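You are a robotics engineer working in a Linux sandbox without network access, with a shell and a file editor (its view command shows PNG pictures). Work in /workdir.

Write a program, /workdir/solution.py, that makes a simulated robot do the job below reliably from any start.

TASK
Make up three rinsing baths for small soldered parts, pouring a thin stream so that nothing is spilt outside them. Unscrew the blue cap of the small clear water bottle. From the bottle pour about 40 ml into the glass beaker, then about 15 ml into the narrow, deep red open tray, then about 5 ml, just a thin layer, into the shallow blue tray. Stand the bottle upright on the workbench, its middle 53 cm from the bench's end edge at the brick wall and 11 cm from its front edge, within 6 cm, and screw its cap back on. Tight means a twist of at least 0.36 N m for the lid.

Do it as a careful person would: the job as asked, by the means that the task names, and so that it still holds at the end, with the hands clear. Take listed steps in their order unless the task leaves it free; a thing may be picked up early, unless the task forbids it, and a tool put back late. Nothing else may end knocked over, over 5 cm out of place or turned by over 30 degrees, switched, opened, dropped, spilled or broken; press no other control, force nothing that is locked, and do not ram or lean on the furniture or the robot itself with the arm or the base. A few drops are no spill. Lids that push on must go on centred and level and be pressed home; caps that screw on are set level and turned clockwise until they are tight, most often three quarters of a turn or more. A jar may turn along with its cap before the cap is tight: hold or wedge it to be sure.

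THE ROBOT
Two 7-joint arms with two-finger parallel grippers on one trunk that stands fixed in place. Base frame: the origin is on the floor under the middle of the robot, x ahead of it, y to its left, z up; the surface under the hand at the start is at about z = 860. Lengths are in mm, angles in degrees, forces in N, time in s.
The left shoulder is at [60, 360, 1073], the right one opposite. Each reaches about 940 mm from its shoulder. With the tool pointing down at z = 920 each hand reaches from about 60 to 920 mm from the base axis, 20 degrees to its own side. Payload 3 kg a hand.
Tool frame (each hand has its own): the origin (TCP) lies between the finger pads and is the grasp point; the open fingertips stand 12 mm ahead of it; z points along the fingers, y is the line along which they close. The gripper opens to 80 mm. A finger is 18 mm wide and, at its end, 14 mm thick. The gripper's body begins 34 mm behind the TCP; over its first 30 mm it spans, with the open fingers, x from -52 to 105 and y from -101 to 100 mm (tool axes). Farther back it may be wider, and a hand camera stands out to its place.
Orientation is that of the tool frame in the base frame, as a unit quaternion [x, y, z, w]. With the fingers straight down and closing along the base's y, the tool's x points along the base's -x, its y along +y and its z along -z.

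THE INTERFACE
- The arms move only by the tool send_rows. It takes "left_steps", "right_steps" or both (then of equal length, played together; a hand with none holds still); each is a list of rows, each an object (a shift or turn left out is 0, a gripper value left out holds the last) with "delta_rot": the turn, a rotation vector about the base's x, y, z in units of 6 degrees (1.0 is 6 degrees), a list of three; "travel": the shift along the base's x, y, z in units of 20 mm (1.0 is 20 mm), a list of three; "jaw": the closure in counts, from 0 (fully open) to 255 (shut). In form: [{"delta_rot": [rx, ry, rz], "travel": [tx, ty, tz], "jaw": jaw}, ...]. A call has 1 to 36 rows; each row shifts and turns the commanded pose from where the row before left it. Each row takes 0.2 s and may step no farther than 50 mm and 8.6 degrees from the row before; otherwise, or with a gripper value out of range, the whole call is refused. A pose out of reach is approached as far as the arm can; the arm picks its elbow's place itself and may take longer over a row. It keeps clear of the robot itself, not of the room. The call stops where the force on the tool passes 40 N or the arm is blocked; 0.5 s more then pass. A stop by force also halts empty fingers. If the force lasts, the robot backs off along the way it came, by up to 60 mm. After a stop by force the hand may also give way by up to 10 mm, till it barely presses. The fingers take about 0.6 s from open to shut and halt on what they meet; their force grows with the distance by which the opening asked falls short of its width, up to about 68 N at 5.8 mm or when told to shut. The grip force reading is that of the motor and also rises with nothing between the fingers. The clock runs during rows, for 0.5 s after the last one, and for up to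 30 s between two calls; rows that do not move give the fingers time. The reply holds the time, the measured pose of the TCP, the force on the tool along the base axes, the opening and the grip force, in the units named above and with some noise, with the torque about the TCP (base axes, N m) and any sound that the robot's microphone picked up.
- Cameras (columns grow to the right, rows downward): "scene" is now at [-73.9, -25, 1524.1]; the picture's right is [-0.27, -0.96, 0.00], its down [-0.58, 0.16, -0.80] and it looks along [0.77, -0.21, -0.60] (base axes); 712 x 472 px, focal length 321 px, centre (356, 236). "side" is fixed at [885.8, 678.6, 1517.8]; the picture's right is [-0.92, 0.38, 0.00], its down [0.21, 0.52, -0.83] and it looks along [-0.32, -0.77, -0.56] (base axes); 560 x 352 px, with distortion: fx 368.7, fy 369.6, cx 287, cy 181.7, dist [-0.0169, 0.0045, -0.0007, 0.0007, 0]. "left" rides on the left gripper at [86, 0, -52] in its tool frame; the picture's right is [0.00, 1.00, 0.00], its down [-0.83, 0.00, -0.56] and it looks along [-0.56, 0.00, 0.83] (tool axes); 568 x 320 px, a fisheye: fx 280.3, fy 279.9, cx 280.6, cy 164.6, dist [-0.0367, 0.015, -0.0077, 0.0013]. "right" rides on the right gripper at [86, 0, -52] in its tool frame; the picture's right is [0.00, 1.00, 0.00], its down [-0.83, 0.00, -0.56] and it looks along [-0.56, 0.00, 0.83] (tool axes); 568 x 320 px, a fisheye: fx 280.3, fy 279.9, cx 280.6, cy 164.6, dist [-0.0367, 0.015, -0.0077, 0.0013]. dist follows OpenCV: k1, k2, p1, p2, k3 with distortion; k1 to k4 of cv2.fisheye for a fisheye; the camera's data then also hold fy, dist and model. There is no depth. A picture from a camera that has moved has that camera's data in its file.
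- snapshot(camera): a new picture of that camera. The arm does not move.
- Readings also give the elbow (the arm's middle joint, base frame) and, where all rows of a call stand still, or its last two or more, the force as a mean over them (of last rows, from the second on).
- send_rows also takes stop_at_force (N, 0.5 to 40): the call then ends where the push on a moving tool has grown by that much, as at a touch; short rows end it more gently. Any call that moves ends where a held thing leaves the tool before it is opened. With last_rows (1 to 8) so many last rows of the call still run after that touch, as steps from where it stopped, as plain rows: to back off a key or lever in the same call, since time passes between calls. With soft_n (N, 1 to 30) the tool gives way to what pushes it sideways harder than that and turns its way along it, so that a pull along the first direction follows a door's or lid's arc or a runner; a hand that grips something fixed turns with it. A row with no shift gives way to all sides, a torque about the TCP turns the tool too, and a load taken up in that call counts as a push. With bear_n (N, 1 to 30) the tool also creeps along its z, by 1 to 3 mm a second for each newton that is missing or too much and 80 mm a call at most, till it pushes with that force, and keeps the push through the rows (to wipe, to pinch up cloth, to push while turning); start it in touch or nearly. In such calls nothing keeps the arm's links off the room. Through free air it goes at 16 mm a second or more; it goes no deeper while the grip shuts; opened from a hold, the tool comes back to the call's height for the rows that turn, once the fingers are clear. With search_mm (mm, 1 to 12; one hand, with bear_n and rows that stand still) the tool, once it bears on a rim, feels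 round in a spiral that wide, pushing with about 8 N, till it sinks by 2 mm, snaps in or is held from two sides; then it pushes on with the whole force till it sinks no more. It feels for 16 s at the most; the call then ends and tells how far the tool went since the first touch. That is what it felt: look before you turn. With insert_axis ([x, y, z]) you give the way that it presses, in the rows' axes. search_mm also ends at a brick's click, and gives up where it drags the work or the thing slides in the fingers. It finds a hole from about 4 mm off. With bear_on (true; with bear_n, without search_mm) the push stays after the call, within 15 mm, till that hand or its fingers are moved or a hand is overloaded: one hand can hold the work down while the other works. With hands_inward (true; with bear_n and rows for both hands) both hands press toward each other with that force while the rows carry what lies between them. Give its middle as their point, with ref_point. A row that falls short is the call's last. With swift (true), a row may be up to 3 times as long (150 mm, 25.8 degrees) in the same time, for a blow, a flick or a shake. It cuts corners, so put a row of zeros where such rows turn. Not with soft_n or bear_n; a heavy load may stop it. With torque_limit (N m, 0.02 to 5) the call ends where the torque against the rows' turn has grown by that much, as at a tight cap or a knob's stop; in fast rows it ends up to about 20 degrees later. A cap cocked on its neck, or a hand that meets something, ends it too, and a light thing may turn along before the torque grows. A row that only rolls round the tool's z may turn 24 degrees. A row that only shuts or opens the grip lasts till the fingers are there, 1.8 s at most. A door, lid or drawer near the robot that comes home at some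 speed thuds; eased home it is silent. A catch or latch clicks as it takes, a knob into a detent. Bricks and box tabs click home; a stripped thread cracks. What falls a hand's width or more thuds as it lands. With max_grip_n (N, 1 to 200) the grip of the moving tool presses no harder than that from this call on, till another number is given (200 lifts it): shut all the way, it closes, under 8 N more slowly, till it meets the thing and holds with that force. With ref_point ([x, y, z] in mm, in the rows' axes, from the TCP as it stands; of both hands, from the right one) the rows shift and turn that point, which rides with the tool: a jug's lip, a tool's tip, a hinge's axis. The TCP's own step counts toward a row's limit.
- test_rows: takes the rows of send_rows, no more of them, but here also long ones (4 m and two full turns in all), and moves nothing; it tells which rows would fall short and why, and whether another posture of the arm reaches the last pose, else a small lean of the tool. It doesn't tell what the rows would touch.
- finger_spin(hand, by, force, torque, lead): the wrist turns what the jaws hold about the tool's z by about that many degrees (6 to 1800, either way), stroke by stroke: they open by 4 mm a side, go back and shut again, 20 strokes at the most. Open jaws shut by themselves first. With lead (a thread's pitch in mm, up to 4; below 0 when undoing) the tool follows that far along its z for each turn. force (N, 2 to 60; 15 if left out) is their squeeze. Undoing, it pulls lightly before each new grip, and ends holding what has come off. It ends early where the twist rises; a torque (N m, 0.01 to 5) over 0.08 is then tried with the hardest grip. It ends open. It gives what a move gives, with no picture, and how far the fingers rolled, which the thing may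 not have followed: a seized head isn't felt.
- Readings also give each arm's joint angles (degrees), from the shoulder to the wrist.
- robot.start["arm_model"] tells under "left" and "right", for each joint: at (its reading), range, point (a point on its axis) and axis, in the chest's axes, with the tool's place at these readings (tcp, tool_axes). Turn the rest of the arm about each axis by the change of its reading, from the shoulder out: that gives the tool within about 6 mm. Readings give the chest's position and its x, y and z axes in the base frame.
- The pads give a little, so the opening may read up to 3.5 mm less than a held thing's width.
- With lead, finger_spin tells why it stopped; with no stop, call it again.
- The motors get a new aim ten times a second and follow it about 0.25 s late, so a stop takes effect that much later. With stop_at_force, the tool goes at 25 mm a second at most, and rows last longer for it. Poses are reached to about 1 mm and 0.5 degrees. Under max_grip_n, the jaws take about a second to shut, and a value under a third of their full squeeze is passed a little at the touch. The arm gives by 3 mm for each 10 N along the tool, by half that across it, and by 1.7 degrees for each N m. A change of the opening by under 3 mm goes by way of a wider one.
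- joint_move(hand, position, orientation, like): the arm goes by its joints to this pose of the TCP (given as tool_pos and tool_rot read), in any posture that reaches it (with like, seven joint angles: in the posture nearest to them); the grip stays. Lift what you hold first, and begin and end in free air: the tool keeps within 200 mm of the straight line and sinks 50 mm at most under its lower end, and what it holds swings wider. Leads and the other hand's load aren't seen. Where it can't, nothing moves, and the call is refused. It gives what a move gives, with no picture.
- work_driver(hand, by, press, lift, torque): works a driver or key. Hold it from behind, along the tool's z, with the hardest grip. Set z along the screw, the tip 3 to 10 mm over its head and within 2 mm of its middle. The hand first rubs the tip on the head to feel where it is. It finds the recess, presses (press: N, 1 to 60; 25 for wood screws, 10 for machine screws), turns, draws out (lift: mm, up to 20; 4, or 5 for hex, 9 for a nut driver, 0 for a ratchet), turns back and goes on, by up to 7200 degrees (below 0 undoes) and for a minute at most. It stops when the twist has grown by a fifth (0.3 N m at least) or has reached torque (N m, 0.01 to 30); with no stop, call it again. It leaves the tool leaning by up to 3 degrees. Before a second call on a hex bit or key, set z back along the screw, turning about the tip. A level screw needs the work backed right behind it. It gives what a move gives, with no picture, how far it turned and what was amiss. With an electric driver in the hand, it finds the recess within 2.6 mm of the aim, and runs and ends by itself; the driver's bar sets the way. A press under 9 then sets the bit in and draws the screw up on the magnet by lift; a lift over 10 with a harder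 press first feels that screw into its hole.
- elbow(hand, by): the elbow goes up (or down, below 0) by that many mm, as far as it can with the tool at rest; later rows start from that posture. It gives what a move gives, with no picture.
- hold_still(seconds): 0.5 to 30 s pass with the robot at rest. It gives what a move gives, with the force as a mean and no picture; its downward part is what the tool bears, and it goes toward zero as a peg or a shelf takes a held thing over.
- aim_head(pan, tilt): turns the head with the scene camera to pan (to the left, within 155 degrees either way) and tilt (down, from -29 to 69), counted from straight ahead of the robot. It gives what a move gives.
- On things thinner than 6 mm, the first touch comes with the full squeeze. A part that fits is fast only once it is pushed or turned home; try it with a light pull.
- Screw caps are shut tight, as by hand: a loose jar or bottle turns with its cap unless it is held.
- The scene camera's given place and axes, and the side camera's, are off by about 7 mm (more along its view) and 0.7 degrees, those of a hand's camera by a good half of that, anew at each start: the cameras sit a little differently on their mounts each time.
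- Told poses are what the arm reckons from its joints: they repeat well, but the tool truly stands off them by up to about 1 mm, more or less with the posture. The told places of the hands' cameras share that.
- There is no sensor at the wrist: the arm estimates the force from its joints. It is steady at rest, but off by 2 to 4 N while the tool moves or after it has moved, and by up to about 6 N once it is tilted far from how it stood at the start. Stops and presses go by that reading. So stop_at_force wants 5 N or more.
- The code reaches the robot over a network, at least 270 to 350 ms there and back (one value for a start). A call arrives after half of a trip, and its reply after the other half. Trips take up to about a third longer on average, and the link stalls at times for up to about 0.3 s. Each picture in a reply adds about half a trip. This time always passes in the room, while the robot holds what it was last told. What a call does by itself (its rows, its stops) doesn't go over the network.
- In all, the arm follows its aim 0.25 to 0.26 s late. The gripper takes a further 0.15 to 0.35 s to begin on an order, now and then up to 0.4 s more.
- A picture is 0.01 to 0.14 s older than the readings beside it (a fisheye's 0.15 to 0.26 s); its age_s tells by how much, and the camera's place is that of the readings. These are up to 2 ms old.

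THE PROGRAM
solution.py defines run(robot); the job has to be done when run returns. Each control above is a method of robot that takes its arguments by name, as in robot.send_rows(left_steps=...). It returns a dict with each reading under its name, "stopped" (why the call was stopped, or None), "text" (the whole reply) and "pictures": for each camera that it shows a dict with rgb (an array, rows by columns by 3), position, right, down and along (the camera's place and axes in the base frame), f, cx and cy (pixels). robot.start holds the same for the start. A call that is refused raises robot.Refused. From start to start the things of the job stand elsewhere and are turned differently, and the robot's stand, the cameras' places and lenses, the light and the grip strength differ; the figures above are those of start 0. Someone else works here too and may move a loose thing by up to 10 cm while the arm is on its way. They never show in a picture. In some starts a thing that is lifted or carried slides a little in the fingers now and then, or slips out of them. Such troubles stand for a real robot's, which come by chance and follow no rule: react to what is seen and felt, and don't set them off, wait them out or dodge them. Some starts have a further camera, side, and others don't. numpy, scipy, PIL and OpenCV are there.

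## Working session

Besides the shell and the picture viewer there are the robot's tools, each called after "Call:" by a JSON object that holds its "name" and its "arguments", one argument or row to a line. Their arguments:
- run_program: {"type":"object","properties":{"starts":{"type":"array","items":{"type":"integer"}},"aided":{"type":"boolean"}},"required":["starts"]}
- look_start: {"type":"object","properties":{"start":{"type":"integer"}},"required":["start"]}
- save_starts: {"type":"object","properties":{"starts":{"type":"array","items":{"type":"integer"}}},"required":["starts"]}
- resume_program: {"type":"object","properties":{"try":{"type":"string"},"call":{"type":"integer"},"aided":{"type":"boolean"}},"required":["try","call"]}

Start 0 reads:
time_s: 0.0
left_tool_pos: [482.6, 255.8, 1256.7]
left_tool_rot: [0.0, 1.0, 0.0, 0.0]
left_wrist_force: [0.0, 0.0, 0.0]
left_moment: [0.0, 0.0, 0.0]
left_grip_width: 80.0
left_grasp_force: 0.0
left_joint angles: [5.8, -21.8, 6.4, 114.0, 2.4, 87.7, 11.7]
left_elbow: [18.1, 355.0, 1396.9]
right_tool_pos: [596.6, -155.1, 1209.6]
right_tool_rot: [0.001, 1.0, 0.001, 0.0]
right_wrist_force: [0.0, 0.0, 0.0]
right_moment: [0.0, 0.0, 0.0]
right_grip_width: 80.0
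right_grasp_force: 0.1
right_joint angles: [16.0, 2.2, 5.0, 95.4, -0.2, 82.3, 21.1]
right_elbow: [149.1, -327.1, 1385.9]
chest position: [-0.1, -0.1, 1072.8]
chest axes: [[1.0, -0.0002, 0.0], [0.0002, 1.0, 0.0], [0.0, 0.0, 1.0]]
head pan, tilt: [-15.5, 36.9]
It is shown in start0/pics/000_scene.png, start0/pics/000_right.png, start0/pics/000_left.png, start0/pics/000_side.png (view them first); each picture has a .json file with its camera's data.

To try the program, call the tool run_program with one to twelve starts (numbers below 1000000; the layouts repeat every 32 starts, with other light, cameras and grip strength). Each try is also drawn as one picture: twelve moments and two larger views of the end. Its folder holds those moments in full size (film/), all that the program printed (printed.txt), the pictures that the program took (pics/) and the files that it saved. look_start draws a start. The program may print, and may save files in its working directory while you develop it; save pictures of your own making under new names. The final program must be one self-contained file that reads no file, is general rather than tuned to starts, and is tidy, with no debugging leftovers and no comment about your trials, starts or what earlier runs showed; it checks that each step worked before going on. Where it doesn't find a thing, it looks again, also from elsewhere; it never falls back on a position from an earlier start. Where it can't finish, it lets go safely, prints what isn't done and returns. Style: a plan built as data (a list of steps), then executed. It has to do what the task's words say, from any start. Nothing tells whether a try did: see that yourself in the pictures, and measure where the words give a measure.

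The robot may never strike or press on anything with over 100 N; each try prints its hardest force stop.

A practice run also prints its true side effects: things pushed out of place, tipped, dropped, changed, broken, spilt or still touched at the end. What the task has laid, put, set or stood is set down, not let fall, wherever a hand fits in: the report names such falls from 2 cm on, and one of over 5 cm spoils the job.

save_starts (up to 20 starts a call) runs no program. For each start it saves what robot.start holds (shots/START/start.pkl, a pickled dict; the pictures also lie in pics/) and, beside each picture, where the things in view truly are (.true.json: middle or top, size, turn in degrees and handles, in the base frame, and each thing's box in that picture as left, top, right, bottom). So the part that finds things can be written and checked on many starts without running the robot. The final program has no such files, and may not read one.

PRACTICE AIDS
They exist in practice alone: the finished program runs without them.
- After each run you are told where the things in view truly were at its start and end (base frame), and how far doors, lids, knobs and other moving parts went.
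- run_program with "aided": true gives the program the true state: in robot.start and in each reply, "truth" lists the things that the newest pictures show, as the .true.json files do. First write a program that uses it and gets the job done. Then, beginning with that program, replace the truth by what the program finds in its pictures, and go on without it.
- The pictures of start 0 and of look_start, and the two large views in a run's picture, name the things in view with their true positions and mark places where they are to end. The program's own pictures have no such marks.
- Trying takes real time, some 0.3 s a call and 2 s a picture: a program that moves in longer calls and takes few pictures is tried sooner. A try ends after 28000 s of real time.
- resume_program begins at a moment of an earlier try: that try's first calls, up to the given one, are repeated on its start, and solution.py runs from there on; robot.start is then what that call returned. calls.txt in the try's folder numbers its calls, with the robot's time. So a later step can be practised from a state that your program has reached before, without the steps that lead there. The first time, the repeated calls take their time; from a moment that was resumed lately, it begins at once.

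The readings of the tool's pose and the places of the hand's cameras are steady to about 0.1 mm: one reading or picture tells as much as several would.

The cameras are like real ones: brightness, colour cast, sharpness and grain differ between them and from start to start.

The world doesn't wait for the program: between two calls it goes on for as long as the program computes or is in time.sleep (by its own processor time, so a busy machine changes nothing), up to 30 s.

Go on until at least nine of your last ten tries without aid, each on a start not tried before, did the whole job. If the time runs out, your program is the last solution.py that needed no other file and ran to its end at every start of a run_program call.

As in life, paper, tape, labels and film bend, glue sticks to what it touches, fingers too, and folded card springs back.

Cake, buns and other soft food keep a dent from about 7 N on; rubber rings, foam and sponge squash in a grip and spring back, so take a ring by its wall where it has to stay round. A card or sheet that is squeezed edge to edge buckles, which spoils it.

```bash
cd /workdir; ls -laR . | head -50; cat start0/pics/*.json; nproc; free -g; python3 -c "import numpy, scipy, cv2, PIL, sys; print(sys.version, numpy.__version__, scipy.__version__, cv2.__version__, PIL.__version__)"
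```

```text
.:
total 16
drwxr-xr-x  4 agent agent 4096 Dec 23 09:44 .
drwxr-xr-x 22 root  root  4096 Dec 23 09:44 ..
drwxr-xr-x  2 agent agent 4096 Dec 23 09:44 pics
drwxr-xr-x  3 agent agent 4096 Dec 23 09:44 start0

./pics:
total 8
drwxr-xr-x 2 agent agent 4096 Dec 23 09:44 .
drwxr-xr-x 4 agent agent 4096 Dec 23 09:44 ..

./start0:
total 12
drwxr-xr-x 3 agent agent 4096 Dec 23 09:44 .
drwxr-xr-x 4 agent agent 4096 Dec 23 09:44 ..
drwxr-xr-x 2 agent agent 4096 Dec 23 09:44 pics

./start0/pics:
total 1304
drwxr-xr-x 2 agent agent   4096 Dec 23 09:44 .
drwxr-xr-x 3 agent agent   4096 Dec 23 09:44 ..
-rw-r--r-- 1 agent agent    269 Jan  1  1970 000_left.json
-rw-r--r-- 1 agent agent 230041 Jan  1  1970 000_left.png
-rw-r--r-- 1 agent agent    269 Jan  1  1970 000_right.json
-rw-r--r-- 1 agent agent 283367 Jan  1  1970 000_right.png
-rw-r--r-- 1 agent agent    196 Jan  1  1970 000_scene.json
-rw-r--r-- 1 agent agent 479452 Jan  1  1970 000_scene.png
-rw-r--r-- 1 agent agent    275 Jan  1  1970 000_side.json
-rw-r--r-- 1 agent agent 305383 Jan  1  1970 000_side.png
{"position": [395.2, 256.0, 1308.0], "right": [-0.0003, 1.0, -0.0006], "down": [0.8278, 0.0006, 0.561], "along": [0.561, -0.0003, -0.8278], "f": 280.3, "cx": 280.6, "cy": 164.6, "fy": 279.9, "dist": [-0.0367, 0.015, -0.0077, 0.0013], "model": "fisheye", "age_s": 0.252}{"position": [510.2, -154.5, 1261.7], "right": [0.0012, 1.0, 0.0002], "down": [0.8271, -0.0011, 0.562], "along": [0.562, -0.0006, -0.8271], "f": 280.3, "cx": 280.6, "cy": 164.6, "fy": 279.9, "dist": [-0.0367, 0.015, -0.0077, 0.0013], "model": "fisheye", "age_s": 0.222}{"position": [-73.9, -25.0, 1524.1], "right": [-0.2676, -0.9635, 0.0], "down": [-0.5785, 0.1607, -0.7997], "along": [0.7705, -0.214, -0.6004], "f": 320.9, "cx": 356.0, "cy": 236.0, "age_s":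 0.044}{"position": [885.8, 678.6, 1517.8], "right": [-0.9238, 0.3828, 0.0], "down": [0.2145, 0.5176, -0.8283], "along": [-0.3171, -0.7652, -0.5603], "f": 368.7, "cx": 287.0, "cy": 181.7, "fy": 369.6, "dist": [-0.0169, 0.0045, -0.0007, 0.0007, 0], "model": "radial", "age_s": 0.051}2
               total        used        free      shared  buff/cache   available
Mem:               3           0           3           0           0           3
Swap:              0           0           0
3.13.15 (main, Aug  5 2026, 12:25:43) [GCC 15.3.0] 2.3.5 1.16.1 4.12.0 12.3.0
```

View /workdir/start0/pics/000_scene.png

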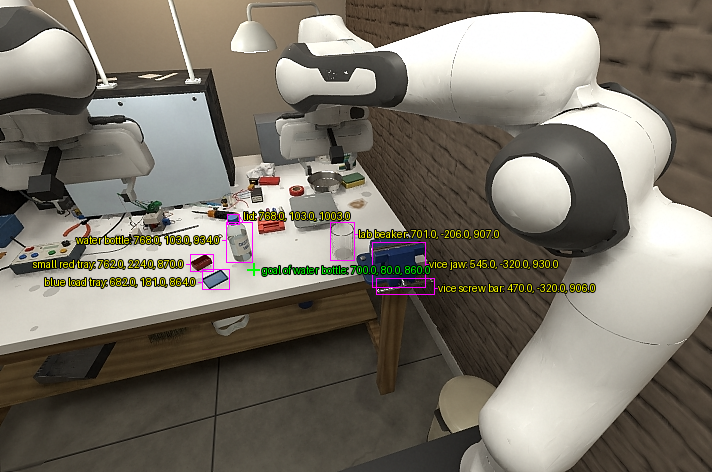

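View /workdir/start0/pics/000_right.png

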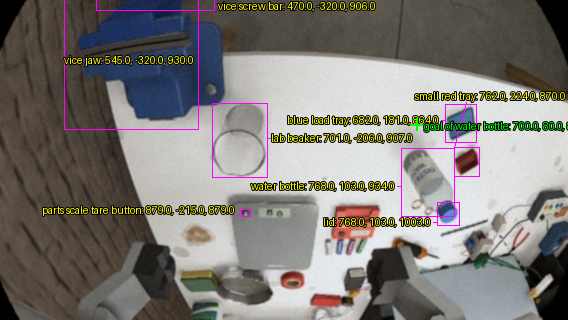

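View /workdir/start0/pics/000_left.png

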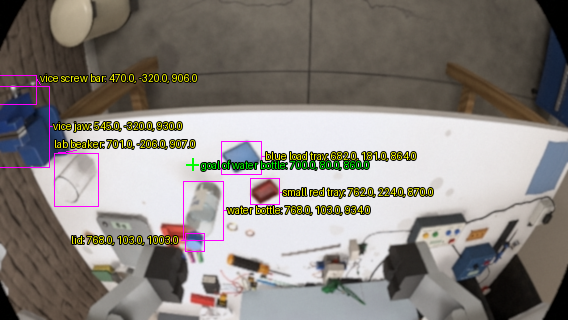

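View /workdir/start0/pics/000_side.png

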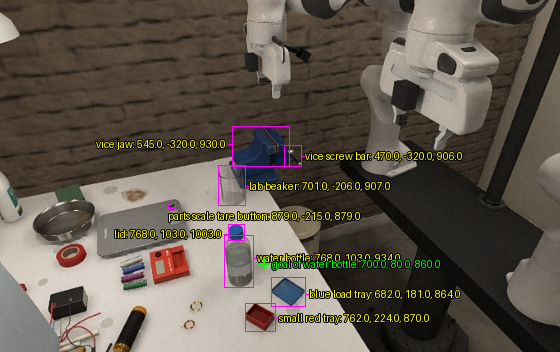

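Call:
{"name": "save_starts", "arguments": {
  "starts": [0,1,2,3,4,5,6,7,8,9,10,11,12,13,14,15,16,17,18,19]
}}

```text
shots/0: start.pkl, pics/000_scene.true.json, pics/000_right.true.json, pics/000_left.true.json, pics/000_side.true.json
shots/1: start.pkl, pics/000_scene.true.json, pics/000_right.true.json, pics/000_left.true.json, pics/000_side.true.json
shots/2: start.pkl, pics/000_scene.true.json, pics/000_right.true.json, pics/000_left.true.json, pics/000_side.true.json
shots/3: start.pkl, pics/000_scene.true.json, pics/000_right.true.json, pics/000_left.true.json, pics/000_side.true.json
shots/4: start.pkl, pics/000_scene.true.json, pics/000_right.true.json, pics/000_left.true.json, pics/000_side.true.json
shots/5: start.pkl, pics/000_scene.true.json, pics/000_right.true.json, pics/000_left.true.json, pics/000_side.true.json
shots/6: start.pkl, pics/000_scene.true.json, pics/000_right.true.json, pics/000_left.true.json, pics/000_side.true.json
shots/7: start.pkl, pics/000_scene.true.json, pics/000_right.true.json, pics/000_left.true.json, pics/000_side.true.json
shots/8: start.pkl, pics/000_scene.true.json, pics/000_right.true.json, pics/000_left.true.json, pics/000_side.true.json
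shots/9: start.pkl, pics/000_scene.true.json, pics/000_right.true.json, pics/000_left.true.json, pics/000_side.true.json
shots/10: start.pkl, pics/000_scene.true.json, pics/000_right.true.json, pics/000_left.true.json, pics/000_side.true.json
shots/11: start.pkl, pics/000_scene.true.json, pics/000_right.true.json, pics/000_left.true.json, pics/000_side.true.json
shots/12: start.pkl, pics/000_scene.true.json, pics/000_right.true.json, pics/000_left.true.json, pics/000_side.true.json
shots/13: start.pkl, pics/000_scene.true.json, pics/000_right.true.json, pics/000_left.true.json, pics/000_side.true.json
shots/14: start.pkl, pics/000_scene.true.json, pics/000_right.true.json, pics/000_left.true.json, pics/000_side.true.json
shots/15: start.pkl, pics/000_scene.true.json, pics/000_right.true.json, pics/000_left.true.json, pics/000_side.true.json
shots/16: start.pkl, pics/000_scene.true.json, pics/000_right.true.json, pics/000_left.true.json, pics/000_side.true.json
shots/17: start.pkl, pics/000_scene.true.json, pics/000_right.true.json, pics/000_left.true.json, pics/000_side.true.json
shots/18: start.pkl, pics/000_scene.true.json, pics/000_right.true.json, pics/000_left.true.json, pics/000_side.true.json
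shots/19: start.pkl, pics/000_scene.true.json, pics/000_right.true.json, pics/000_left.true.json, pics/000_side.true.json
```

Call:
{"name": "save_starts", "arguments": {
  "starts": [20,21,22,23,24,25,26,27,28,29,30,31,32,33,34,35,36,37,38,39]
}}

```text
shots/20: start.pkl, pics/000_scene.true.json, pics/000_right.true.json, pics/000_left.true.json, pics/000_side.true.json
shots/21: start.pkl, pics/000_scene.true.json, pics/000_right.true.json, pics/000_left.true.json, pics/000_side.true.json
shots/22: start.pkl, pics/000_scene.true.json, pics/000_right.true.json, pics/000_left.true.json, pics/000_side.true.json
shots/23: start.pkl, pics/000_scene.true.json, pics/000_right.true.json, pics/000_left.true.json, pics/000_side.true.json
shots/24: start.pkl, pics/000_scene.true.json, pics/000_right.true.json, pics/000_left.true.json, pics/000_side.true.json
shots/25: start.pkl, pics/000_scene.true.json, pics/000_right.true.json, pics/000_left.true.json, pics/000_side.true.json
shots/26: start.pkl, pics/000_scene.true.json, pics/000_right.true.json, pics/000_left.true.json, pics/000_side.true.json
shots/27: start.pkl, pics/000_scene.true.json, pics/000_right.true.json, pics/000_left.true.json, pics/000_side.true.json
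shots/28: start.pkl, pics/000_scene.true.json, pics/000_right.true.json, pics/000_left.true.json, pics/000_side.true.json
shots/29: start.pkl, pics/000_scene.true.json, pics/000_right.true.json, pics/000_left.true.json, pics/000_side.true.json
shots/30: start.pkl, pics/000_scene.true.json, pics/000_right.true.json, pics/000_left.true.json, pics/000_side.true.json
shots/31: start.pkl, pics/000_scene.true.json, pics/000_right.true.json, pics/000_left.true.json, pics/000_side.true.json
shots/32: start.pkl, pics/000_scene.true.json, pics/000_right.true.json, pics/000_left.true.json, pics/000_side.true.json
shots/33: start.pkl, pics/000_scene.true.json, pics/000_right.true.json, pics/000_left.true.json, pics/000_side.true.json
shots/34: start.pkl, pics/000_scene.true.json, pics/000_right.true.json, pics/000_left.true.json, pics/000_side.true.json
shots/35: start.pkl, pics/000_scene.true.json, pics/000_right.true.json, pics/000_left.true.json, pics/000_side.true.json
shots/36: start.pkl, pics/000_scene.true.json, pics/000_right.true.json, pics/000_left.true.json, pics/000_side.true.json
shots/37: start.pkl, pics/000_scene.true.json, pics/000_right.true.json, pics/000_left.true.json, pics/000_side.true.json
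shots/38: start.pkl, pics/000_scene.true.json, pics/000_right.true.json, pics/000_left.true.json, pics/000_side.true.json
shots/39: start.pkl, pics/000_scene.true.json, pics/000_right.true.json, pics/000_left.true.json, pics/000_side.true.json
```

```bash
cd /workdir; ls -R shots/0; cat shots/0/pics/000_scene.true.json; echo; cat shots/0/pics/000_right.true.json; echo; python3 -c "
import pickle
s=pickle.load(open('shots/0/start.pkl','rb'))
for k,v in s.items():
    if k=='pictures':
        for c,p in v.items(): print(c,{a:(b if a!='rgb' else b.shape) for a,b in p.items()})
    else: print(k,':',v)
"
```

```text
shots/0:
pics
start.pkl

shots/0/pics:
000_left.json
000_left.png
000_left.true.json
000_right.json
000_right.png
000_right.true.json
000_scene.json
000_scene.png
000_scene.true.json
000_side.json
000_side.png
000_side.true.json
{"time_s": 0.0, "things": [{"name": "water bottle", "centre": [768.0, 103.0, 934.0], "size": [56.0, 56.0, 148.0], "yaw": -18.0, "tilt": 0, "foot_top_z": [860.0, 1008.0], "box": [226, 222, 252, 262]}, {"name": "lab beaker", "centre": [701.0, -206.0, 907.0], "size": [75.0, 71.0, 95.0], "yaw": 143.0, "tilt": 0, "foot_top_z": [860.0, 955.0], "box": [330, 222, 354, 260]}, {"name": "small red tray", "centre": [762.0, 224.0, 870.0], "size": [34.0, 50.0, 20.0], "yaw": 35.0, "tilt": 0, "foot_top_z": [860.0, 880.0], "box": [190, 254, 213, 271]}, {"name": "blue load tray", "centre": [682.0, 181.0, 864.0], "size": [60.0, 50.0, 8.0], "yaw": -62.0, "tilt": 0, "foot_top_z": [860.0, 868.0], "box": [202, 269, 229, 289]}, {"name": "workbench right end", "top": [780.0, -120.0, 860.0], "size": [600.0, 220.0], "yaw": -90.0}, {"name": "vice jaw", "centre": [545.0, -320.0, 930.0], "moves": "slides", "axis": [-1.0, 0.0, 0.0], "now": 0.0, "shut_open": [0.0, 80.0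], "box": [372, 242, 425, 287]}, {"name": "vice screw bar", "centre": [470.0, -320.0, 906.0], "handles": [[468.0, -320.0, 906.0]], "moves": "turns", "axis": [-1.0, 0.0, 0.0], "pivot": [486.0, -320.0, 906.0], "now": 0.0, "shut_open": [0.0, 200.0], "box": [376, 278, 434, 294]}, {"name": "lid", "centre": [768.0, 103.0, 1003.0], "size": [30.0, 30.0, 16.0], "yaw": -18.0, "tilt": 0, "foot_top_z": [995.0, 1011.0], "box": [227, 214, 239, 224]}, {"name": "parts scale tare button", "centre": [879.0, -215.0, 879.0], "handles": [[879.0, -215.0, 881.0]], "moves": "slides", "axis": [0.0, 0.0, -1.0], "now": -0.0, "shut_open": [0.0, 2.0]}]}
{"time_s": 0.0, "things": [{"name": "water bottle", "centre": [768.0, 103.0, 934.0], "size": [56.0, 56.0, 148.0], "yaw": -18.0, "tilt": 0, "foot_top_z": [860.0, 1008.0], "box": [401, 148, 454, 216]}, {"name": "lab beaker", "centre": [701.0, -206.0, 907.0], "size": [75.0, 71.0, 95.0], "yaw": 143.0, "tilt": 0, "foot_top_z": [860.0, 955.0], "box": [212, 103, 267, 177]}, {"name": "small red tray", "centre": [762.0, 224.0, 870.0], "size": [34.0, 50.0, 20.0], "yaw": 35.0, "tilt": 0, "foot_top_z": [860.0, 880.0], "box": [454, 147, 479, 176]}, {"name": "blue load tray", "centre": [682.0, 181.0, 864.0], "size": [60.0, 50.0, 8.0], "yaw": -62.0, "tilt": 0, "foot_top_z": [860.0, 868.0], "box": [445, 104, 476, 142]}, {"name": "workbench right end", "top": [780.0, -120.0, 860.0], "size": [600.0, 220.0], "yaw": -90.0}, {"name": "vice jaw", "centre": [545.0, -320.0, 930.0], "moves": "slides", "axis": [-1.0, 0.0, 0.0], "now": 0.0, "shut_open": [0.0, 80.0], "box": [64, -13, 198, 129]}, {"name": "vice screw bar", "centre": [470.0, -320.0, 906.0], "handles": [[468.0, -320.0, 906.0]], "moves": "turns", "axis": [-1.0, 0.0, 0.0], "pivot": [486.0, -320.0, 906.0], "now": 0.0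, "shut_open": [0.0, 200.0], "box": [96, -37, 214, 10]}, {"name": "lid", "centre": [768.0, 103.0, 1003.0], "size": [30.0, 30.0, 16.0], "yaw": -18.0, "tilt": 0, "foot_top_z": [995.0, 1011.0], "box": [437, 202, 459, 225]}, {"name": "parts scale tare button", "centre": [879.0, -215.0, 879.0], "handles": [[879.0, -215.0, 881.0]], "moves": "slides", "axis": [0.0, 0.0, -1.0], "now": -0.0, "shut_open": [0.0, 2.0], "box": [241, 209, 250, 216]}]}
stopped : None
text : time_s: 0.0
left_tool_pos: [482.6, 255.8, 1256.7]
left_tool_rot: [0.0, 1.0, 0.0, 0.0]
left_wrist_force: [0.0, 0.0, 0.0]
left_moment: [0.0, 0.0, 0.0]
left_grip_width: 80.0
left_grasp_force: 0.0
left_joint angles: [5.8, -21.8, 6.4, 114.0, 2.4, 87.7, 11.7]
left_elbow: [18.1, 355.0, 1396.9]
right_tool_pos: [596.6, -155.1, 1209.6]
right_tool_rot: [0.001, 1.0, 0.001, 0.0]
right_wrist_force: [0.0, 0.0, 0.0]
right_moment: [0.0, 0.0, 0.0]
right_grip_width: 80.0
right_grasp_force: 0.1
right_joint angles: [16.0, 2.2, 5.0, 95.4, -0.2, 82.3, 21.1]
right_elbow: [149.1, -327.1, 1385.9]
chest position: [-0.1, -0.1, 1072.8]
chest axes: [[1.0, -0.0002, 0.0], [0.0002, 1.0, 0.0], [0.0, 0.0, 1.0]]
head pan, tilt: [-15.5, 36.9]
time_s : 0.0
left_tool_pos : [482.6, 255.8, 1256.7]
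left_tool_rot : [0.0, 1.0, 0.0, 0.0]
left_wrist_force : [0.0, 0.0, 0.0]
left_moment : [0.0, 0.0, 0.0]
left_grip_width : 80.0
left_grasp_force : 0.0
left_joint angles : [5.8, -21.8, 6.4, 114.0, 2.4, 87.7, 11.7]
left_elbow : [18.1, 355.0, 1396.9]
right_tool_pos : [596.6, -155.1, 1209.6]
right_tool_rot : [0.001, 1.0, 0.001, 0.0]
right_wrist_force : [0.0, 0.0, 0.0]
right_moment : [0.0, 0.0, 0.0]
right_grip_width : 80.0
right_grasp_force : 0.1
right_joint angles : [16.0, 2.2, 5.0, 95.4, -0.2, 82.3, 21.1]
right_elbow : [149.1, -327.1, 1385.9]
chest position : [-0.1, -0.1, 1072.8]
chest axes : [[1.0, -0.0002, 0.0], [0.0002, 1.0, 0.0], [0.0, 0.0, 1.0]]
head pan, tilt : [-15.5, 36.9]
scene {'position': array([ -73.9,  -25. , 1524.1]), 'right': array([-0.2676, -0.9635,  0.    ]), 'down': array([-0.5785,  0.1607, -0.7997]), 'along': array([ 0.7705, -0.214 , -0.6004]), 'f': 320.9, 'cx': 356.0, 'cy': 236.0, 'age_s': 0.044, 'rgb': (472, 712, 3)}
right {'position': array([ 510.2, -154.5, 1261.7]), 'right': array([1.2e-03, 1.0e+00, 2.0e-04]), 'down': array([ 0.8271, -0.0011,  0.562 ]), 'along': array([ 5.620e-01, -6.000e-04, -8.271e-01]), 'f': 280.3, 'cx': 280.6, 'cy': 164.6, 'fy': 279.9, 'dist': array([-0.0367,  0.015 , -0.0077,  0.0013]), 'model': 'fisheye', 'age_s': 0.222, 'rgb': (320, 568, 3)}
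left {'position': array([ 395.2,  256. , 1308. ]), 'right': array([-3.e-04,  1.e+00, -6.e-04]), 'down': array([8.278e-01, 6.000e-04, 5.610e-01]), 'along': array([ 5.610e-01, -3.000e-04, -8.278e-01]), 'f': 280.3, 'cx': 280.6, 'cy': 164.6, 'fy': 279.9, 'dist': array([-0.0367,  0.015 , -0.0077,  0.0013]), 'model': 'fisheye', 'age_s': 0.252, 'rgb': (320, 568, 3)}
side {'position': array([ 885.8,  678.6, 1517.8]), 'right': array([-0.9238,  0.3828,  0.    ]), 'down': array([ 0.2145,  0.5176, -0.8283]), 'along': array([-0.3171, -0.7652, -0.5603]), 'f': 368.7, 'cx': 287.0, 'cy': 181.7, 'fy': 369.6, 'dist': array([-0.0169,  0.0045, -0.0007,  0.0007,  0.    ]), 'model': 'radial', 'age_s': 0.051, 'rgb': (352, 560, 3)}
arm_model : {'left': {'at': [5.79, -21.82, 6.41, 114.02, 2.38, 87.7, 11.66], 'range': [[-164.0, 164.0], [-99.0, 99.0], [-164.0, 164.0], [6.0, 174.0], [-164.0, 164.0], [-33.0, 179.0], [-209.0, 119.0]], 'point': [[60.0, 360.0, 0.0], [60.0, 360.0, 0.0], [-56.8, 371.8, 293.4], [18.0, 355.0, 323.8], [396.3, 273.6, 390.6], [396.3, 273.6, 390.6], [482.5, 255.8, 283.6]], 'axis': [[0.0, 0.0, -1.0], [0.1009, 0.9949, 0.0], [0.3698, -0.0375, -0.9284], [0.2033, 0.9782, 0.0415], [-0.9786, 0.2016, 0.0406], [0.2018, 0.9794, -0.0001], [0.0005, 0.0, 1.0]], 'slides': [False, False, False, False, False, False, False], 'tcp': [482.4, 255.8, 183.6], 'tool_axes': [[-1.0, -0.0003, 0.0005], [-0.0003, 1.0, 0.0], [-0.0005, 0.0, -1.0]]}, 'right': {'at': [16.04, 2.22, 4.96, 95.42, -0.15, 82.3, 21.1], 'range': [[-164.0, 164.0], [-99.0, 99.0], [-164.0, 164.0], [6.0, 174.0], [-164.0, 164.0], [-33.0, 179.0], [-209.0, 119.0]], 'point': [[60.0, -360.0, 0.0], [60.0, -360.0, 0.0], [71.8, -356.6, 315.8], [148.7, -327.1, 312.6], [514.3, -186.8, 343.4], [514.3, -186.8, 343.4], [596.5, -155.1, 236.5]], 'axis':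 [[0.0, 0.0, 1.0], [-0.2764, 0.961, 0.0], [0.0372, 0.0107, 0.9993], [-0.3584, 0.9336, 0.0033], [0.9251, 0.3557, -0.1328], [-0.3587, 0.9334, 0.0007], [0.0009, 0.0011, -1.0]], 'slides': [False, False, False, False, False, False, False], 'tcp': [596.6, -155.0, 136.5], 'tool_axes': [[-1.0, 0.0013, -0.0009], [0.0013, 1.0, 0.0011], [0.0009, 0.0011, -1.0]]}}
```

```bash
cd /workdir; cat > summ.py <<'E'
import pickle, json, glob, numpy as np
for i in range(40):
    s=pickle.load(open(f'shots/{i}/start.pkl','rb'))
    T={}
    for f in glob.glob(f'shots/{i}/pics/*.true.json'):
        for t in json.load(open(f))['things']: T[t['name']]=t
    def g(n):
        if n not in T: return 'none'
        t=T[n]; c=t.get('centre',t.get('top'))
        return '%4d,%4d,%4d y%4d'%(*c,t.get('yaw',0))
    print(i, '| B',g('water bottle'),'| K',g('lab beaker'),'| R',g('small red tray'),'| U',g('blue load tray'),'| W',g('workbench right end'),'| V',g('vice jaw'))
print()
for i in range(40):
    s=pickle.load(open(f'shots/{i}/start.pkl','rb'))
    T={}
    for f in glob.glob(f'shots/{i}/pics/*.true.json'):
        for t in json.load(open(f))['things']: T[t['name']]=t
    print(i, s['left_tool_pos'], s['right_tool_pos'], s['head pan, tilt'], s['chest position'], list(s['pictures']), [T[n]['size'] for n in ['water bottle','lab beaker','small red tray','blue load tray','lid'] if n in T], [ (round(p['f']),p['rgb'].shape[:2]) for p in s['pictures'].values()], set(T)-{'water bottle','lab beaker','small red tray','blue load tray','lid','vice jaw','vice screw bar','workbench right end','parts scale tare button'})
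E
python3 summ.py
```

```text
0 | B  768, 103, 934 y -18 | K  701,-206, 907 y 143 | R  762, 224, 870 y  35 | U  682, 181, 864 y -62 | W  780,-120, 860 y -90 | V  545,-320, 930 y   0
1 | B  752,  -8, 934 y-142 | K  765,-139, 907 y  60 | R  839, 395, 870 y-115 | U  754, 121, 864 y  80 | W  830,-170, 860 y -90 | V  595,-370, 930 y   0
2 | B  755,-125, 934 y -86 | K  767,-256, 907 y -63 | R  781, 270, 870 y -71 | U  824,  60, 864 y  52 | W  830,-220, 860 y -90 | V  595,-420, 930 y   0
3 | B  693,  36, 934 y-134 | K  808,-392, 907 y 124 | R  661, 302, 870 y-177 | U  801,  58, 864 y  53 | W  780,-170, 860 y -90 | V  544,-370, 930 y   0
4 | B  727, 132, 934 y  63 | K  857,-310, 907 y  11 | R  804, 416, 870 y -50 | U  855,  28, 864 y -94 | W  830,-120, 860 y -90 | V  595,-320, 930 y   0
5 | B  638,-187, 934 y 164 | K  662,-454, 907 y-135 | R  739, 176, 870 y -44 | U  737, -77, 864 y -55 | W  730,-220, 860 y -90 | V  495,-420, 930 y   0
6 | B  748,  -1, 934 y 144 | K  777,-210, 907 y  21 | R  764, 340, 870 y-106 | U  855,  -8, 864 y -58 | W  830,-170, 860 y -90 | V  594,-370, 930 y   0
7 | B  674, -77, 934 y 164 | K  736,-354, 907 y -12 | R  744, 152, 870 y-136 | U  736,  58, 864 y  -6 | W  780,-220, 860 y -90 | V  544,-420, 930 y   0
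8 | B  665, -23, 934 y-157 | K  764,-397, 907 y-169 | R  678, 187, 870 y 104 | U  753, -96, 864 y 135 | W  730,-170, 860 y -90 | V  494,-370, 930 y   0
9 | B  683,  49, 934 y -13 | K  727,-330, 907 y -82 | R  846, 322, 870 y-144 | U  764, 111, 864 y 107 | W  730,-170, 860 y -90 | V  495,-370, 930 y   0
10 | B  752,-133, 934 y  63 | K  667,-292, 907 y-121 | R  717, 224, 870 y 179 | U  823, -16, 864 y  34 | W  780,-220, 860 y -90 | V  544,-420, 930 y   0
11 | B  692,-132, 934 y 135 | K  741,-235, 907 y-146 | R  843, 352, 870 y 165 | U  869,  42, 864 y 171 | W  780,-170, 860 y -90 | V  544,-370, 930 y   0
12 | B  819,  68, 934 y-127 | K  779,-183, 907 y  21 | R  793, 290, 870 y   8 | U  855, -68, 864 y -94 | W  830,-170, 860 y -90 | V  594,-370, 930 y   0
13 | B  682, -81, 934 y-131 | K  676,-240, 907 y-144 | R  898, 252, 870 y 172 | U  797,-103, 864 y  66 | W  780,-220, 860 y -90 | V  544,-420, 930 y   0
14 | B  666,-201, 934 y 169 | K  767,-130, 907 y-123 | R  768, 254, 870 y -14 | U  777,   0, 864 y -91 | W  780,-220, 860 y -90 | V  544,-420, 930 y   0
15 | B  761,  39, 934 y -13 | K  780,-359, 907 y -41 | R  720, 295, 870 y-144 | U  843,  47, 864 y  63 | W  830,-170, 860 y -90 | V  594,-370, 930 y   0
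16 | B  627,-251, 934 y 161 | K  702,-394, 907 y -23 | R  714, 277, 870 y  80 | U  721, 111, 864 y-103 | W  730,-170, 860 y -90 | V  494,-370, 930 y   0
17 | B  684,-131, 934 y-177 | K  797,-106, 907 y -86 | R  713, 151, 870 y  79 | U  793, -10, 864 y  73 | W  780,-220, 860 y -90 | V  545,-420, 930 y   0
18 | B  661,-304, 934 y   5 | K  751,-229, 907 y -98 | R  756, 151, 870 y -10 | U  776,   2, 864 y  79 | W  780,-220, 860 y -90 | V  544,-420, 930 y   0
19 | B  679,-237, 934 y 126 | K  754,-397, 907 y 150 | R  686, 194, 870 y  65 | U  678,-129, 864 y  84 | W  780,-220, 860 y -90 | V  545,-420, 930 y   0
20 | B  642, -39, 934 y  53 | K  715,-414, 907 y -58 | R  809, 235, 870 y-127 | U  734, -49, 864 y-109 | W  730,-220, 860 y -90 | V  494,-420, 930 y   0
21 | B  677,-223, 934 y-135 | K  818,-360, 907 y  -5 | R  713, 276, 870 y 111 | U  829, -39, 864 y-171 | W  780,-170, 860 y -90 | V  544,-370, 930 y   0
22 | B  630, -69, 934 y-157 | K  645,-200, 907 y -23 | R  678, 343, 870 y-140 | U  832,  40, 864 y  -5 | W  730,-170, 860 y -90 | V  494,-370, 930 y   0
23 | B  869,   7, 934 y  81 | K  946,-309, 907 y  20 | R  905, 402, 870 y -67 | U  848, 163, 864 y 119 | W  830,-120, 860 y -90 | V  595,-320, 930 y   0
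24 | B  672,  -7, 934 y  21 | K  794,-229, 907 y 163 | R  706, 289, 870 y-144 | U  805,  -7, 864 y  58 | W  780,-170, 860 y -90 | V  544,-370, 930 y   0
25 | B  811,   1, 934 y 101 | K  748,-301, 907 y-135 | R  791, 175, 870 y 125 | U  824, -90, 864 y  68 | W  780,-220, 860 y -90 | V  544,-420, 930 y   0
26 | B  662,-104, 934 y-106 | K  738,-264, 907 y  30 | R  646, 171, 870 y 171 | U  765, 116, 864 y 143 | W  730,-170, 860 y -90 | V  495,-370, 930 y   0
27 | B  797,  35, 934 y 118 | K  685,-125, 907 y 102 | R  779, 316, 870 y-129 | U  796, 156, 864 y  33 | W  780,-120, 860 y -90 | V  545,-320, 930 y   0
28 | B  663,  94, 934 y 159 | K  628,-181, 907 y -38 | R  709, 439, 870 y 180 | U  743,  77, 864 y-100 | W  730,-120, 860 y -90 | V  495,-320, 930 y   0
29 | B  712,-278, 934 y-120 | K  818,-162, 907 y -40 | R  724, 119, 870 y -47 | U  860, -36, 864 y  43 | W  830,-220, 860 y -90 | V  594,-420, 930 y   0
30 | B  695, -93, 934 y-101 | K  721,-211, 907 y-122 | R  629, 146, 870 y  87 | U  753,   7, 864 y  47 | W  730,-170, 860 y -90 | V  494,-370, 930 y   0
31 | B  756,-113, 934 y -87 | K  701,-374, 907 y -11 | R  887, 229, 870 y-150 | U  777,  34, 864 y -23 | W  780,-170, 860 y -90 | V  545,-370, 930 y   0
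32 | B  768, 103, 934 y -18 | K  701,-206, 907 y 143 | R  762, 224, 870 y  35 | U  682, 181, 864 y -62 | W  780,-120, 860 y -90 | V  545,-320, 930 y   0
33 | B  752,  -8, 934 y-142 | K  765,-139, 907 y  60 | R  839, 395, 870 y-115 | U  754, 121, 864 y  80 | W  830,-170, 860 y -90 | V  594,-370, 930 y   0
34 | B  755,-125, 934 y -86 | K  767,-257, 907 y -63 | R  781, 270, 870 y -71 | U  824,  60, 864 y  52 | W  830,-220, 860 y -90 | V  594,-420, 930 y   0
35 | B  693,  36, 934 y-134 | K  808,-392, 907 y 124 | R  661, 302, 870 y-177 | U  801,  58, 864 y  53 | W  780,-170, 860 y -90 | V  544,-370, 930 y   0
36 | B  727, 132, 934 y  63 | K  857,-310, 907 y  11 | R  804, 416, 870 y -50 | U  855,  28, 864 y -94 | W  830,-120, 860 y -90 | V  595,-320, 930 y   0
37 | B  638,-187, 934 y 164 | K  662,-454, 907 y-135 | R  739, 176, 870 y -44 | U  737, -77, 864 y -55 | W  730,-220, 860 y -90 | V  495,-420, 930 y   0
38 | B  748,  -1, 934 y 144 | K  777,-210, 907 y  21 | R  764, 340, 870 y-106 | U  855,  -8, 864 y -58 | W  830,-170, 860 y -90 | V  594,-370, 930 y   0
39 | B  674, -77, 934 y 164 | K  736,-354, 907 y -11 | R  744, 152, 870 y-136 | U  736,  58, 864 y  -6 | W  780,-220, 860 y -90 | V  545,-420, 930 y   0

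0 [482.6, 255.8, 1256.7] [596.6, -155.1, 1209.6] [-15.5, 36.9] [-0.1, -0.1, 1072.8] ['scene', 'right', 'left', 'side'] [[56.0, 56.0, 148.0], [75.0, 71.0, 95.0], [34.0, 50.0, 20.0], [60.0, 50.0, 8.0], [30.0, 30.0, 16.0]] [(321, (472, 712)), (280, (320, 568)), (280, (320, 568)), (369, (352, 560))] set()
1 [548.2, 314.2, 1244.7] [500.9, -206.8, 1196.5] [10.4, 28.9] [0.1, -0.1, 1073.0] ['scene', 'right', 'left', 'side'] [[56.0, 56.0, 148.0], [75.0, 71.0, 95.0], [34.0, 50.0, 20.0], [60.0, 50.0, 8.0], [30.0, 30.0, 16.0]] [(316, (472, 712)), (280, (320, 568)), (280, (320, 568)), (403, (352, 560))] set()
2 [526.5, 157.3, 1192.0] [541.1, -292.2, 1228.2] [6.7, 34.8] [0.0, 0.1, 1072.8] ['scene', 'right', 'left', 'side'] [[56.0, 56.0, 148.0], [75.0, 71.0, 95.0], [34.0, 50.0, 20.0], [60.0, 50.0, 8.0], [30.0, 30.0, 16.0]] [(312, (472, 712)), (280, (320, 568)), (280, (320, 568)), (356, (352, 560))] set()
3 [630.4, 246.1, 1218.6] [552.9, -186.6, 1287.3] [-2.4, 33.5] [-0.0, -0.0, 1073.0] ['scene', 'right', 'left', 'side'] [[56.0, 56.0, 148.0], [75.0, 71.0, 95.0], [34.0, 50.0, 20.0], [60.0, 50.0, 8.0], [30.0, 30.0, 16.0]] [(323, (472, 712)), (280, (320, 568)), (280, (320, 568)), (468, (352, 560))] set()
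4 [461.2, 311.2, 1269.1] [593.5, -222.2, 1258.6] [3.3, 43.7] [-0.0, -0.0, 1073.1] ['scene', 'right', 'left', 'side'] [[56.0, 56.0, 148.0], [75.0, 71.0, 95.0], [34.0, 50.0, 20.0], [60.0, 50.0, 8.0], [30.0, 30.0, 16.0]] [(352, (472, 712)), (280, (320, 568)), (280, (320, 568)), (409, (352, 560))] set()
5 [479.8, 71.6, 1275.4] [460.3, -327.6, 1229.6] [0.4, 42.7] [0.0, -0.1, 1073.0] ['scene', 'right', 'left', 'side'] [[56.0, 56.0, 148.0], [75.0, 71.0, 95.0], [34.0, 50.0, 20.0], [60.0, 50.0, 8.0], [30.0, 30.0, 16.0]] [(282, (472, 712)), (280, (320, 568)), (280, (320, 568)), (311, (352, 560))] set()
6 [456.8, 239.8, 1291.4] [548.5, -203.1, 1249.5] [-10.6, 37.6] [0.0, 0.2, 1073.1] ['scene', 'right', 'left', 'side'] [[56.0, 56.0, 148.0], [75.0, 71.0, 95.0], [34.0, 50.0, 20.0], [60.0, 50.0, 8.0], [30.0, 30.0, 16.0]] [(279, (472, 712)), (280, (320, 568)), (280, (320, 568)), (378, (352, 560))] set()
7 [542.4, 216.9, 1195.7] [549.4, -255.8, 1203.6] [-15.3, 37.2] [-0.0, -0.0, 1073.0] ['scene', 'right', 'left', 'side'] [[56.0, 56.0, 148.0], [75.0, 71.0, 95.0], [34.0, 50.0, 20.0], [60.0, 50.0, 8.0], [30.0, 30.0, 16.0]] [(318, (472, 712)), (280, (320, 568)), (280, (320, 568)), (316, (352, 560))] set()
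8 [524.7, 202.8, 1239.3] [612.1, -317.0, 1262.4] [-4.2, 30.2] [0.0, -0.1, 1073.2] ['scene', 'right', 'left', 'side'] [[56.0, 56.0, 148.0], [75.0, 71.0, 95.0], [34.0, 50.0, 20.0], [60.0, 50.0, 8.0], [30.0, 30.0, 16.0]] [(301, (472, 712)), (280, (320, 568)), (280, (320, 568)), (468, (352, 560))] set()
9 [556.6, 308.9, 1196.1] [465.5, -137.4, 1225.3] [-1.3, 39.8] [-0.0, -0.1, 1073.2] ['scene', 'right', 'left', 'side'] [[56.0, 56.0, 148.0], [75.0, 71.0, 95.0], [34.0, 50.0, 20.0], [60.0, 50.0, 8.0], [30.0, 30.0, 16.0]] [(340, (472, 712)), (280, (320, 568)), (280, (320, 568)), (306, (352, 560))] set()
10 [579.9, 220.2, 1204.6] [525.1, -256.2, 1262.3] [-4.5, 38.1] [0.0, 0.1, 1073.0] ['scene', 'right', 'left', 'side'] [[56.0, 56.0, 148.0], [75.0, 71.0, 95.0], [34.0, 50.0, 20.0], [60.0, 50.0, 8.0], [30.0, 30.0, 16.0]] [(321, (472, 712)), (280, (320, 568)), (280, (320, 568)), (468, (352, 560))] set()
11 [516.9, 194.8, 1222.3] [459.5, -258.2, 1270.9] [0.7, 45.1] [-0.2, -0.0, 1073.1] ['scene', 'right', 'left', 'side'] [[56.0, 56.0, 148.0], [75.0, 71.0, 95.0], [34.0, 50.0, 20.0], [60.0, 50.0, 8.0], [30.0, 30.0, 16.0]] [(332, (472, 712)), (280, (320, 568)), (280, (320, 568)), (448, (352, 560))] set()
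12 [541.2, 202.7, 1279.7] [598.6, -281.7, 1206.7] [-13.0, 34.2] [-0.0, -0.1, 1072.8] ['scene', 'right', 'left', 'side'] [[56.0, 56.0, 148.0], [75.0, 71.0, 95.0], [34.0, 50.0, 20.0], [60.0, 50.0, 8.0], [30.0, 30.0, 16.0]] [(287, (472, 712)), (280, (320, 568)), (280, (320, 568)), (468, (352, 560))] set()
13 [509.4, 164.7, 1249.6] [589.9, -325.2, 1235.7] [-10.7, 42.4] [-0.1, 0.0, 1072.9] ['scene', 'right', 'left', 'side'] [[56.0, 56.0, 148.0], [75.0, 71.0, 95.0], [34.0, 50.0, 20.0], [60.0, 50.0, 8.0], [30.0, 30.0, 16.0]] [(292, (472, 712)), (280, (320, 568)), (280, (320, 568)), (314, (352, 560))] set()
14 [544.8, 161.8, 1260.8] [602.9, -297.9, 1275.9] [-7.1, 28.0] [0.1, 0.1, 1073.0] ['scene', 'right', 'left', 'side'] [[56.0, 56.0, 148.0], [75.0, 71.0, 95.0], [34.0, 50.0, 20.0], [60.0, 50.0, 8.0], [30.0, 30.0, 16.0]] [(342, (472, 712)), (280, (320, 568)), (280, (320, 568)), (391, (352, 560))] set()
15 [573.7, 222.8, 1206.1] [568.7, -288.4, 1219.7] [4.7, 41.9] [0.0, -0.1, 1073.0] ['scene', 'right', 'left', 'side'] [[56.0, 56.0, 148.0], [75.0, 71.0, 95.0], [34.0, 50.0, 20.0], [60.0, 50.0, 8.0], [30.0, 30.0, 16.0]] [(320, (472, 712)), (280, (320, 568)), (280, (320, 568)), (304, (352, 560))] set()
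16 [618.5, 150.4, 1257.0] [545.3, -279.4, 1268.9] [-1.3, 32.0] [-0.0, 0.0, 1072.8] ['scene', 'right', 'left', 'side'] [[56.0, 56.0, 148.0], [75.0, 71.0, 95.0], [34.0, 50.0, 20.0], [60.0, 50.0, 8.0], [30.0, 30.0, 16.0]] [(269, (472, 712)), (280, (320, 568)), (280, (320, 568)), (376, (352, 560))] set()
17 [630.7, 158.9, 1200.0] [523.4, -303.1, 1189.4] [-16.1, 25.3] [0.1, 0.1, 1073.0] ['scene', 'right', 'left', 'side'] [[56.0, 56.0, 148.0], [75.0, 71.0, 95.0], [34.0, 50.0, 20.0], [60.0, 50.0, 8.0], [30.0, 30.0, 16.0]] [(324, (472, 712)), (280, (320, 568)), (280, (320, 568)), (318, (352, 560))] {'brass wire coil'}
18 [481.3, 62.6, 1296.2] [470.9, -282.7, 1284.5] [-13.3, 35.1] [0.0, 0.1, 1073.0] ['scene', 'right', 'left', 'side'] [[56.0, 56.0, 148.0], [75.0, 71.0, 95.0], [34.0, 50.0, 20.0], [60.0, 50.0, 8.0], [30.0, 30.0, 16.0]] [(362, (472, 712)), (280, (320, 568)), (280, (320, 568)), (468, (352, 560))] set()
19 [574.9, 80.8, 1229.3] [454.7, -291.6, 1222.7] [-18.5, 33.2] [0.0, -0.1, 1073.1] ['scene', 'right', 'left', 'side'] [[56.0, 56.0, 148.0], [75.0, 71.0, 95.0], [34.0, 50.0, 20.0], [60.0, 50.0, 8.0], [30.0, 30.0, 16.0]] [(277, (472, 712)), (280, (320, 568)), (280, (320, 568)), (372, (352, 560))] set()
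20 [593.6, 230.1, 1189.9] [476.6, -233.2, 1272.9] [-2.8, 35.5] [-0.1, -0.0, 1072.8] ['scene', 'right', 'left', 'side'] [[56.0, 56.0, 148.0], [75.0, 71.0, 95.0], [34.0, 50.0, 20.0], [60.0, 50.0, 8.0], [30.0, 30.0, 16.0]] [(353, (472, 712)), (280, (320, 568)), (280, (320, 568)), (369, (352, 560))] {'copper wire coil', 'brass wire coil', 'crane boom', 'solder coil'}
21 [504.3, 157.3, 1279.2] [454.7, -333.5, 1287.9] [2.8, 42.9] [-0.1, -0.0, 1073.0] ['scene', 'right', 'left', 'side'] [[56.0, 56.0, 148.0], [75.0, 71.0, 95.0], [34.0, 50.0, 20.0], [60.0, 50.0, 8.0], [30.0, 30.0, 16.0]] [(343, (472, 712)), (280, (320, 568)), (280, (320, 568)), (344, (352, 560))] set()
22 [538.0, 287.5, 1261.8] [642.6, -242.1, 1221.6] [-8.2, 42.3] [-0.1, 0.0, 1073.1] ['scene', 'right', 'left', 'side'] [[56.0, 56.0, 148.0], [75.0, 71.0, 95.0], [34.0, 50.0, 20.0], [60.0, 50.0, 8.0], [30.0, 30.0, 16.0]] [(339, (472, 712)), (280, (320, 568)), (280, (320, 568)), (402, (352, 560))] {'parts scale', 'test button'}
23 [556.6, 249.1, 1269.2] [570.9, -193.0, 1234.0] [3.8, 30.4] [0.1, -0.1, 1072.9] ['scene', 'right', 'left', 'side'] [[56.0, 56.0, 148.0], [75.0, 71.0, 95.0], [34.0, 50.0, 20.0], [60.0, 50.0, 8.0], [30.0, 30.0, 16.0]] [(334, (472, 712)), (280, (320, 568)), (280, (320, 568)), (404, (352, 560))] set()
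24 [564.5, 224.1, 1212.2] [590.9, -183.6, 1196.6] [-8.9, 30.5] [0.1, -0.1, 1073.1] ['scene', 'right', 'left', 'side'] [[56.0, 56.0, 148.0], [75.0, 71.0, 95.0], [34.0, 50.0, 20.0], [60.0, 50.0, 8.0], [30.0, 30.0, 16.0]] [(334, (472, 712)), (280, (320, 568)), (280, (320, 568)), (330, (352, 560))] set()
25 [593.5, 244.2, 1231.9] [532.4, -253.4, 1195.9] [-0.7, 41.9] [0.1, -0.2, 1073.0] ['scene', 'right', 'left', 'side'] [[56.0, 56.0, 148.0], [75.0, 71.0, 95.0], [34.0, 50.0, 20.0], [60.0, 50.0, 8.0], [30.0, 30.0, 16.0]] [(367, (472, 712)), (280, (320, 568)), (280, (320, 568)), (328, (352, 560))] set()
26 [577.7, 244.0, 1278.3] [549.1, -297.1, 1193.4] [-18.7, 35.1] [-0.1, 0.0, 1073.0] ['scene', 'right', 'left', 'side'] [[56.0, 56.0, 148.0], [75.0, 71.0, 95.0], [34.0, 50.0, 20.0], [60.0, 50.0, 8.0], [30.0, 30.0, 16.0]] [(370, (472, 712)), (280, (320, 568)), (280, (320, 568)), (408, (352, 560))] set()
27 [444.7, 298.1, 1203.8] [574.8, -223.3, 1224.2] [10.1, 31.7] [-0.0, -0.1, 1073.0] ['scene', 'right', 'left', 'side'] [[56.0, 56.0, 148.0], [75.0, 71.0, 95.0], [34.0, 50.0, 20.0], [60.0, 50.0, 8.0], [30.0, 30.0, 16.0]] [(273, (472, 712)), (280, (320, 568)), (280, (320, 568)), (306, (352, 560))] set()
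28 [431.3, 292.8, 1237.1] [542.4, -104.3, 1279.6] [-5.8, 36.1] [-0.0, 0.2, 1072.9] ['scene', 'right', 'left', 'side'] [[56.0, 56.0, 148.0], [75.0, 71.0, 95.0], [34.0, 50.0, 20.0], [60.0, 50.0, 8.0], [30.0, 30.0, 16.0]] [(344, (472, 712)), (280, (320, 568)), (280, (320, 568)), (331, (352, 560))] set()
29 [523.9, 146.9, 1263.2] [538.6, -283.3, 1260.7] [-2.2, 27.7] [-0.0, 0.1, 1073.0] ['scene', 'right', 'left', 'side'] [[56.0, 56.0, 148.0], [75.0, 71.0, 95.0], [34.0, 50.0, 20.0], [60.0, 50.0, 8.0], [30.0, 30.0, 16.0]] [(359, (472, 712)), (280, (320, 568)), (280, (320, 568)), (450, (352, 560))] set()
30 [605.7, 273.3, 1222.8] [529.2, -244.6, 1227.0] [-4.0, 29.8] [-0.0, -0.1, 1073.0] ['scene', 'right', 'left', 'side'] [[56.0, 56.0, 148.0], [75.0, 71.0, 95.0], [34.0, 50.0, 20.0], [60.0, 50.0, 8.0], [30.0, 30.0, 16.0]] [(278, (472, 712)), (280, (320, 568)), (280, (320, 568)), (312, (352, 560))] set()
31 [532.5, 155.3, 1219.2] [500.3, -318.0, 1268.3] [-5.8, 37.0] [0.0, -0.2, 1073.2] ['scene', 'right', 'left', 'side'] [[56.0, 56.0, 148.0], [75.0, 71.0, 95.0], [34.0, 50.0, 20.0], [60.0, 50.0, 8.0], [30.0, 30.0, 16.0]] [(320, (472, 712)), (280, (320, 568)), (280, (320, 568)), (376, (352, 560))] set()
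32 [425.4, 289.6, 1208.7] [611.5, -236.2, 1271.5] [-10.5, 26.9] [0.2, 0.0, 1072.9] ['scene', 'right', 'left', 'side'] [[56.0, 56.0, 148.0], [75.0, 71.0, 95.0], [34.0, 50.0, 20.0], [60.0, 50.0, 8.0], [30.0, 30.0, 16.0]] [(289, (472, 712)), (280, (320, 568)), (280, (320, 568)), (382, (352, 560))] set()
33 [554.2, 235.6, 1233.8] [561.4, -154.2, 1266.9] [6.0, 23.5] [0.0, 0.0, 1072.9] ['scene', 'right', 'left', 'side'] [[56.0, 56.0, 148.0], [75.0, 71.0, 95.0], [34.0, 50.0, 20.0], [60.0, 50.0, 8.0], [30.0, 30.0, 16.0]] [(272, (472, 712)), (280, (320, 568)), (280, (320, 568)), (344, (352, 560))] set()
34 [621.2, 286.7, 1224.6] [594.6, -348.2, 1208.8] [6.8, 28.0] [-0.1, -0.0, 1073.0] ['scene', 'right', 'left', 'side'] [[56.0, 56.0, 148.0], [75.0, 71.0, 95.0], [34.0, 50.0, 20.0], [60.0, 50.0, 8.0], [30.0, 30.0, 16.0]] [(268, (472, 712)), (280, (320, 568)), (280, (320, 568)), (376, (352, 560))] set()
35 [606.1, 344.2, 1264.9] [528.6, -187.5, 1187.8] [-5.1, 45.0] [-0.2, 0.0, 1072.9] ['scene', 'right', 'left', 'side'] [[56.0, 56.0, 148.0], [75.0, 71.0, 95.0], [34.0, 50.0, 20.0], [60.0, 50.0, 8.0], [30.0, 30.0, 16.0]] [(272, (472, 712)), (280, (320, 568)), (280, (320, 568)), (337, (352, 560))] set()
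36 [540.0, 360.2, 1261.8] [641.2, -143.4, 1215.6] [-7.5, 39.7] [-0.1, -0.1, 1073.1] ['scene', 'right', 'left', 'side'] [[56.0, 56.0, 148.0], [75.0, 71.0, 95.0], [34.0, 50.0, 20.0], [60.0, 50.0, 8.0], [30.0, 30.0, 16.0]] [(356, (472, 712)), (280, (320, 568)), (280, (320, 568)), (468, (352, 560))] set()
37 [621.6, 121.9, 1244.0] [514.2, -323.0, 1262.5] [-15.7, 48.6] [0.0, -0.0, 1073.0] ['scene', 'right', 'left', 'side'] [[56.0, 56.0, 148.0], [75.0, 71.0, 95.0], [34.0, 50.0, 20.0], [60.0, 50.0, 8.0], [30.0, 30.0, 16.0]] [(290, (472, 712)), (280, (320, 568)), (280, (320, 568)), (453, (352, 560))] {'copper wire coil', 'brass wire coil'}
38 [566.1, 232.5, 1230.9] [594.2, -243.0, 1267.8] [0.3, 31.8] [-0.0, 0.1, 1073.0] ['scene', 'right', 'left', 'side'] [[56.0, 56.0, 148.0], [75.0, 71.0, 95.0], [34.0, 50.0, 20.0], [60.0, 50.0, 8.0], [30.0, 30.0, 16.0]] [(288, (472, 712)), (280, (320, 568)), (280, (320, 568)), (468, (352, 560))] set()
39 [540.9, 194.9, 1280.4] [568.9, -352.2, 1224.3] [1.9, 27.5] [-0.3, 0.1, 1073.1] ['scene', 'right', 'left', 'side'] [[56.0, 56.0, 148.0], [75.0, 71.0, 95.0], [34.0, 50.0, 20.0], [60.0, 50.0, 8.0], [30.0, 30.0, 16.0]] [(366, (472, 712)), (280, (320, 568)), (280, (320, 568)), (297, (352, 560))] set()
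```

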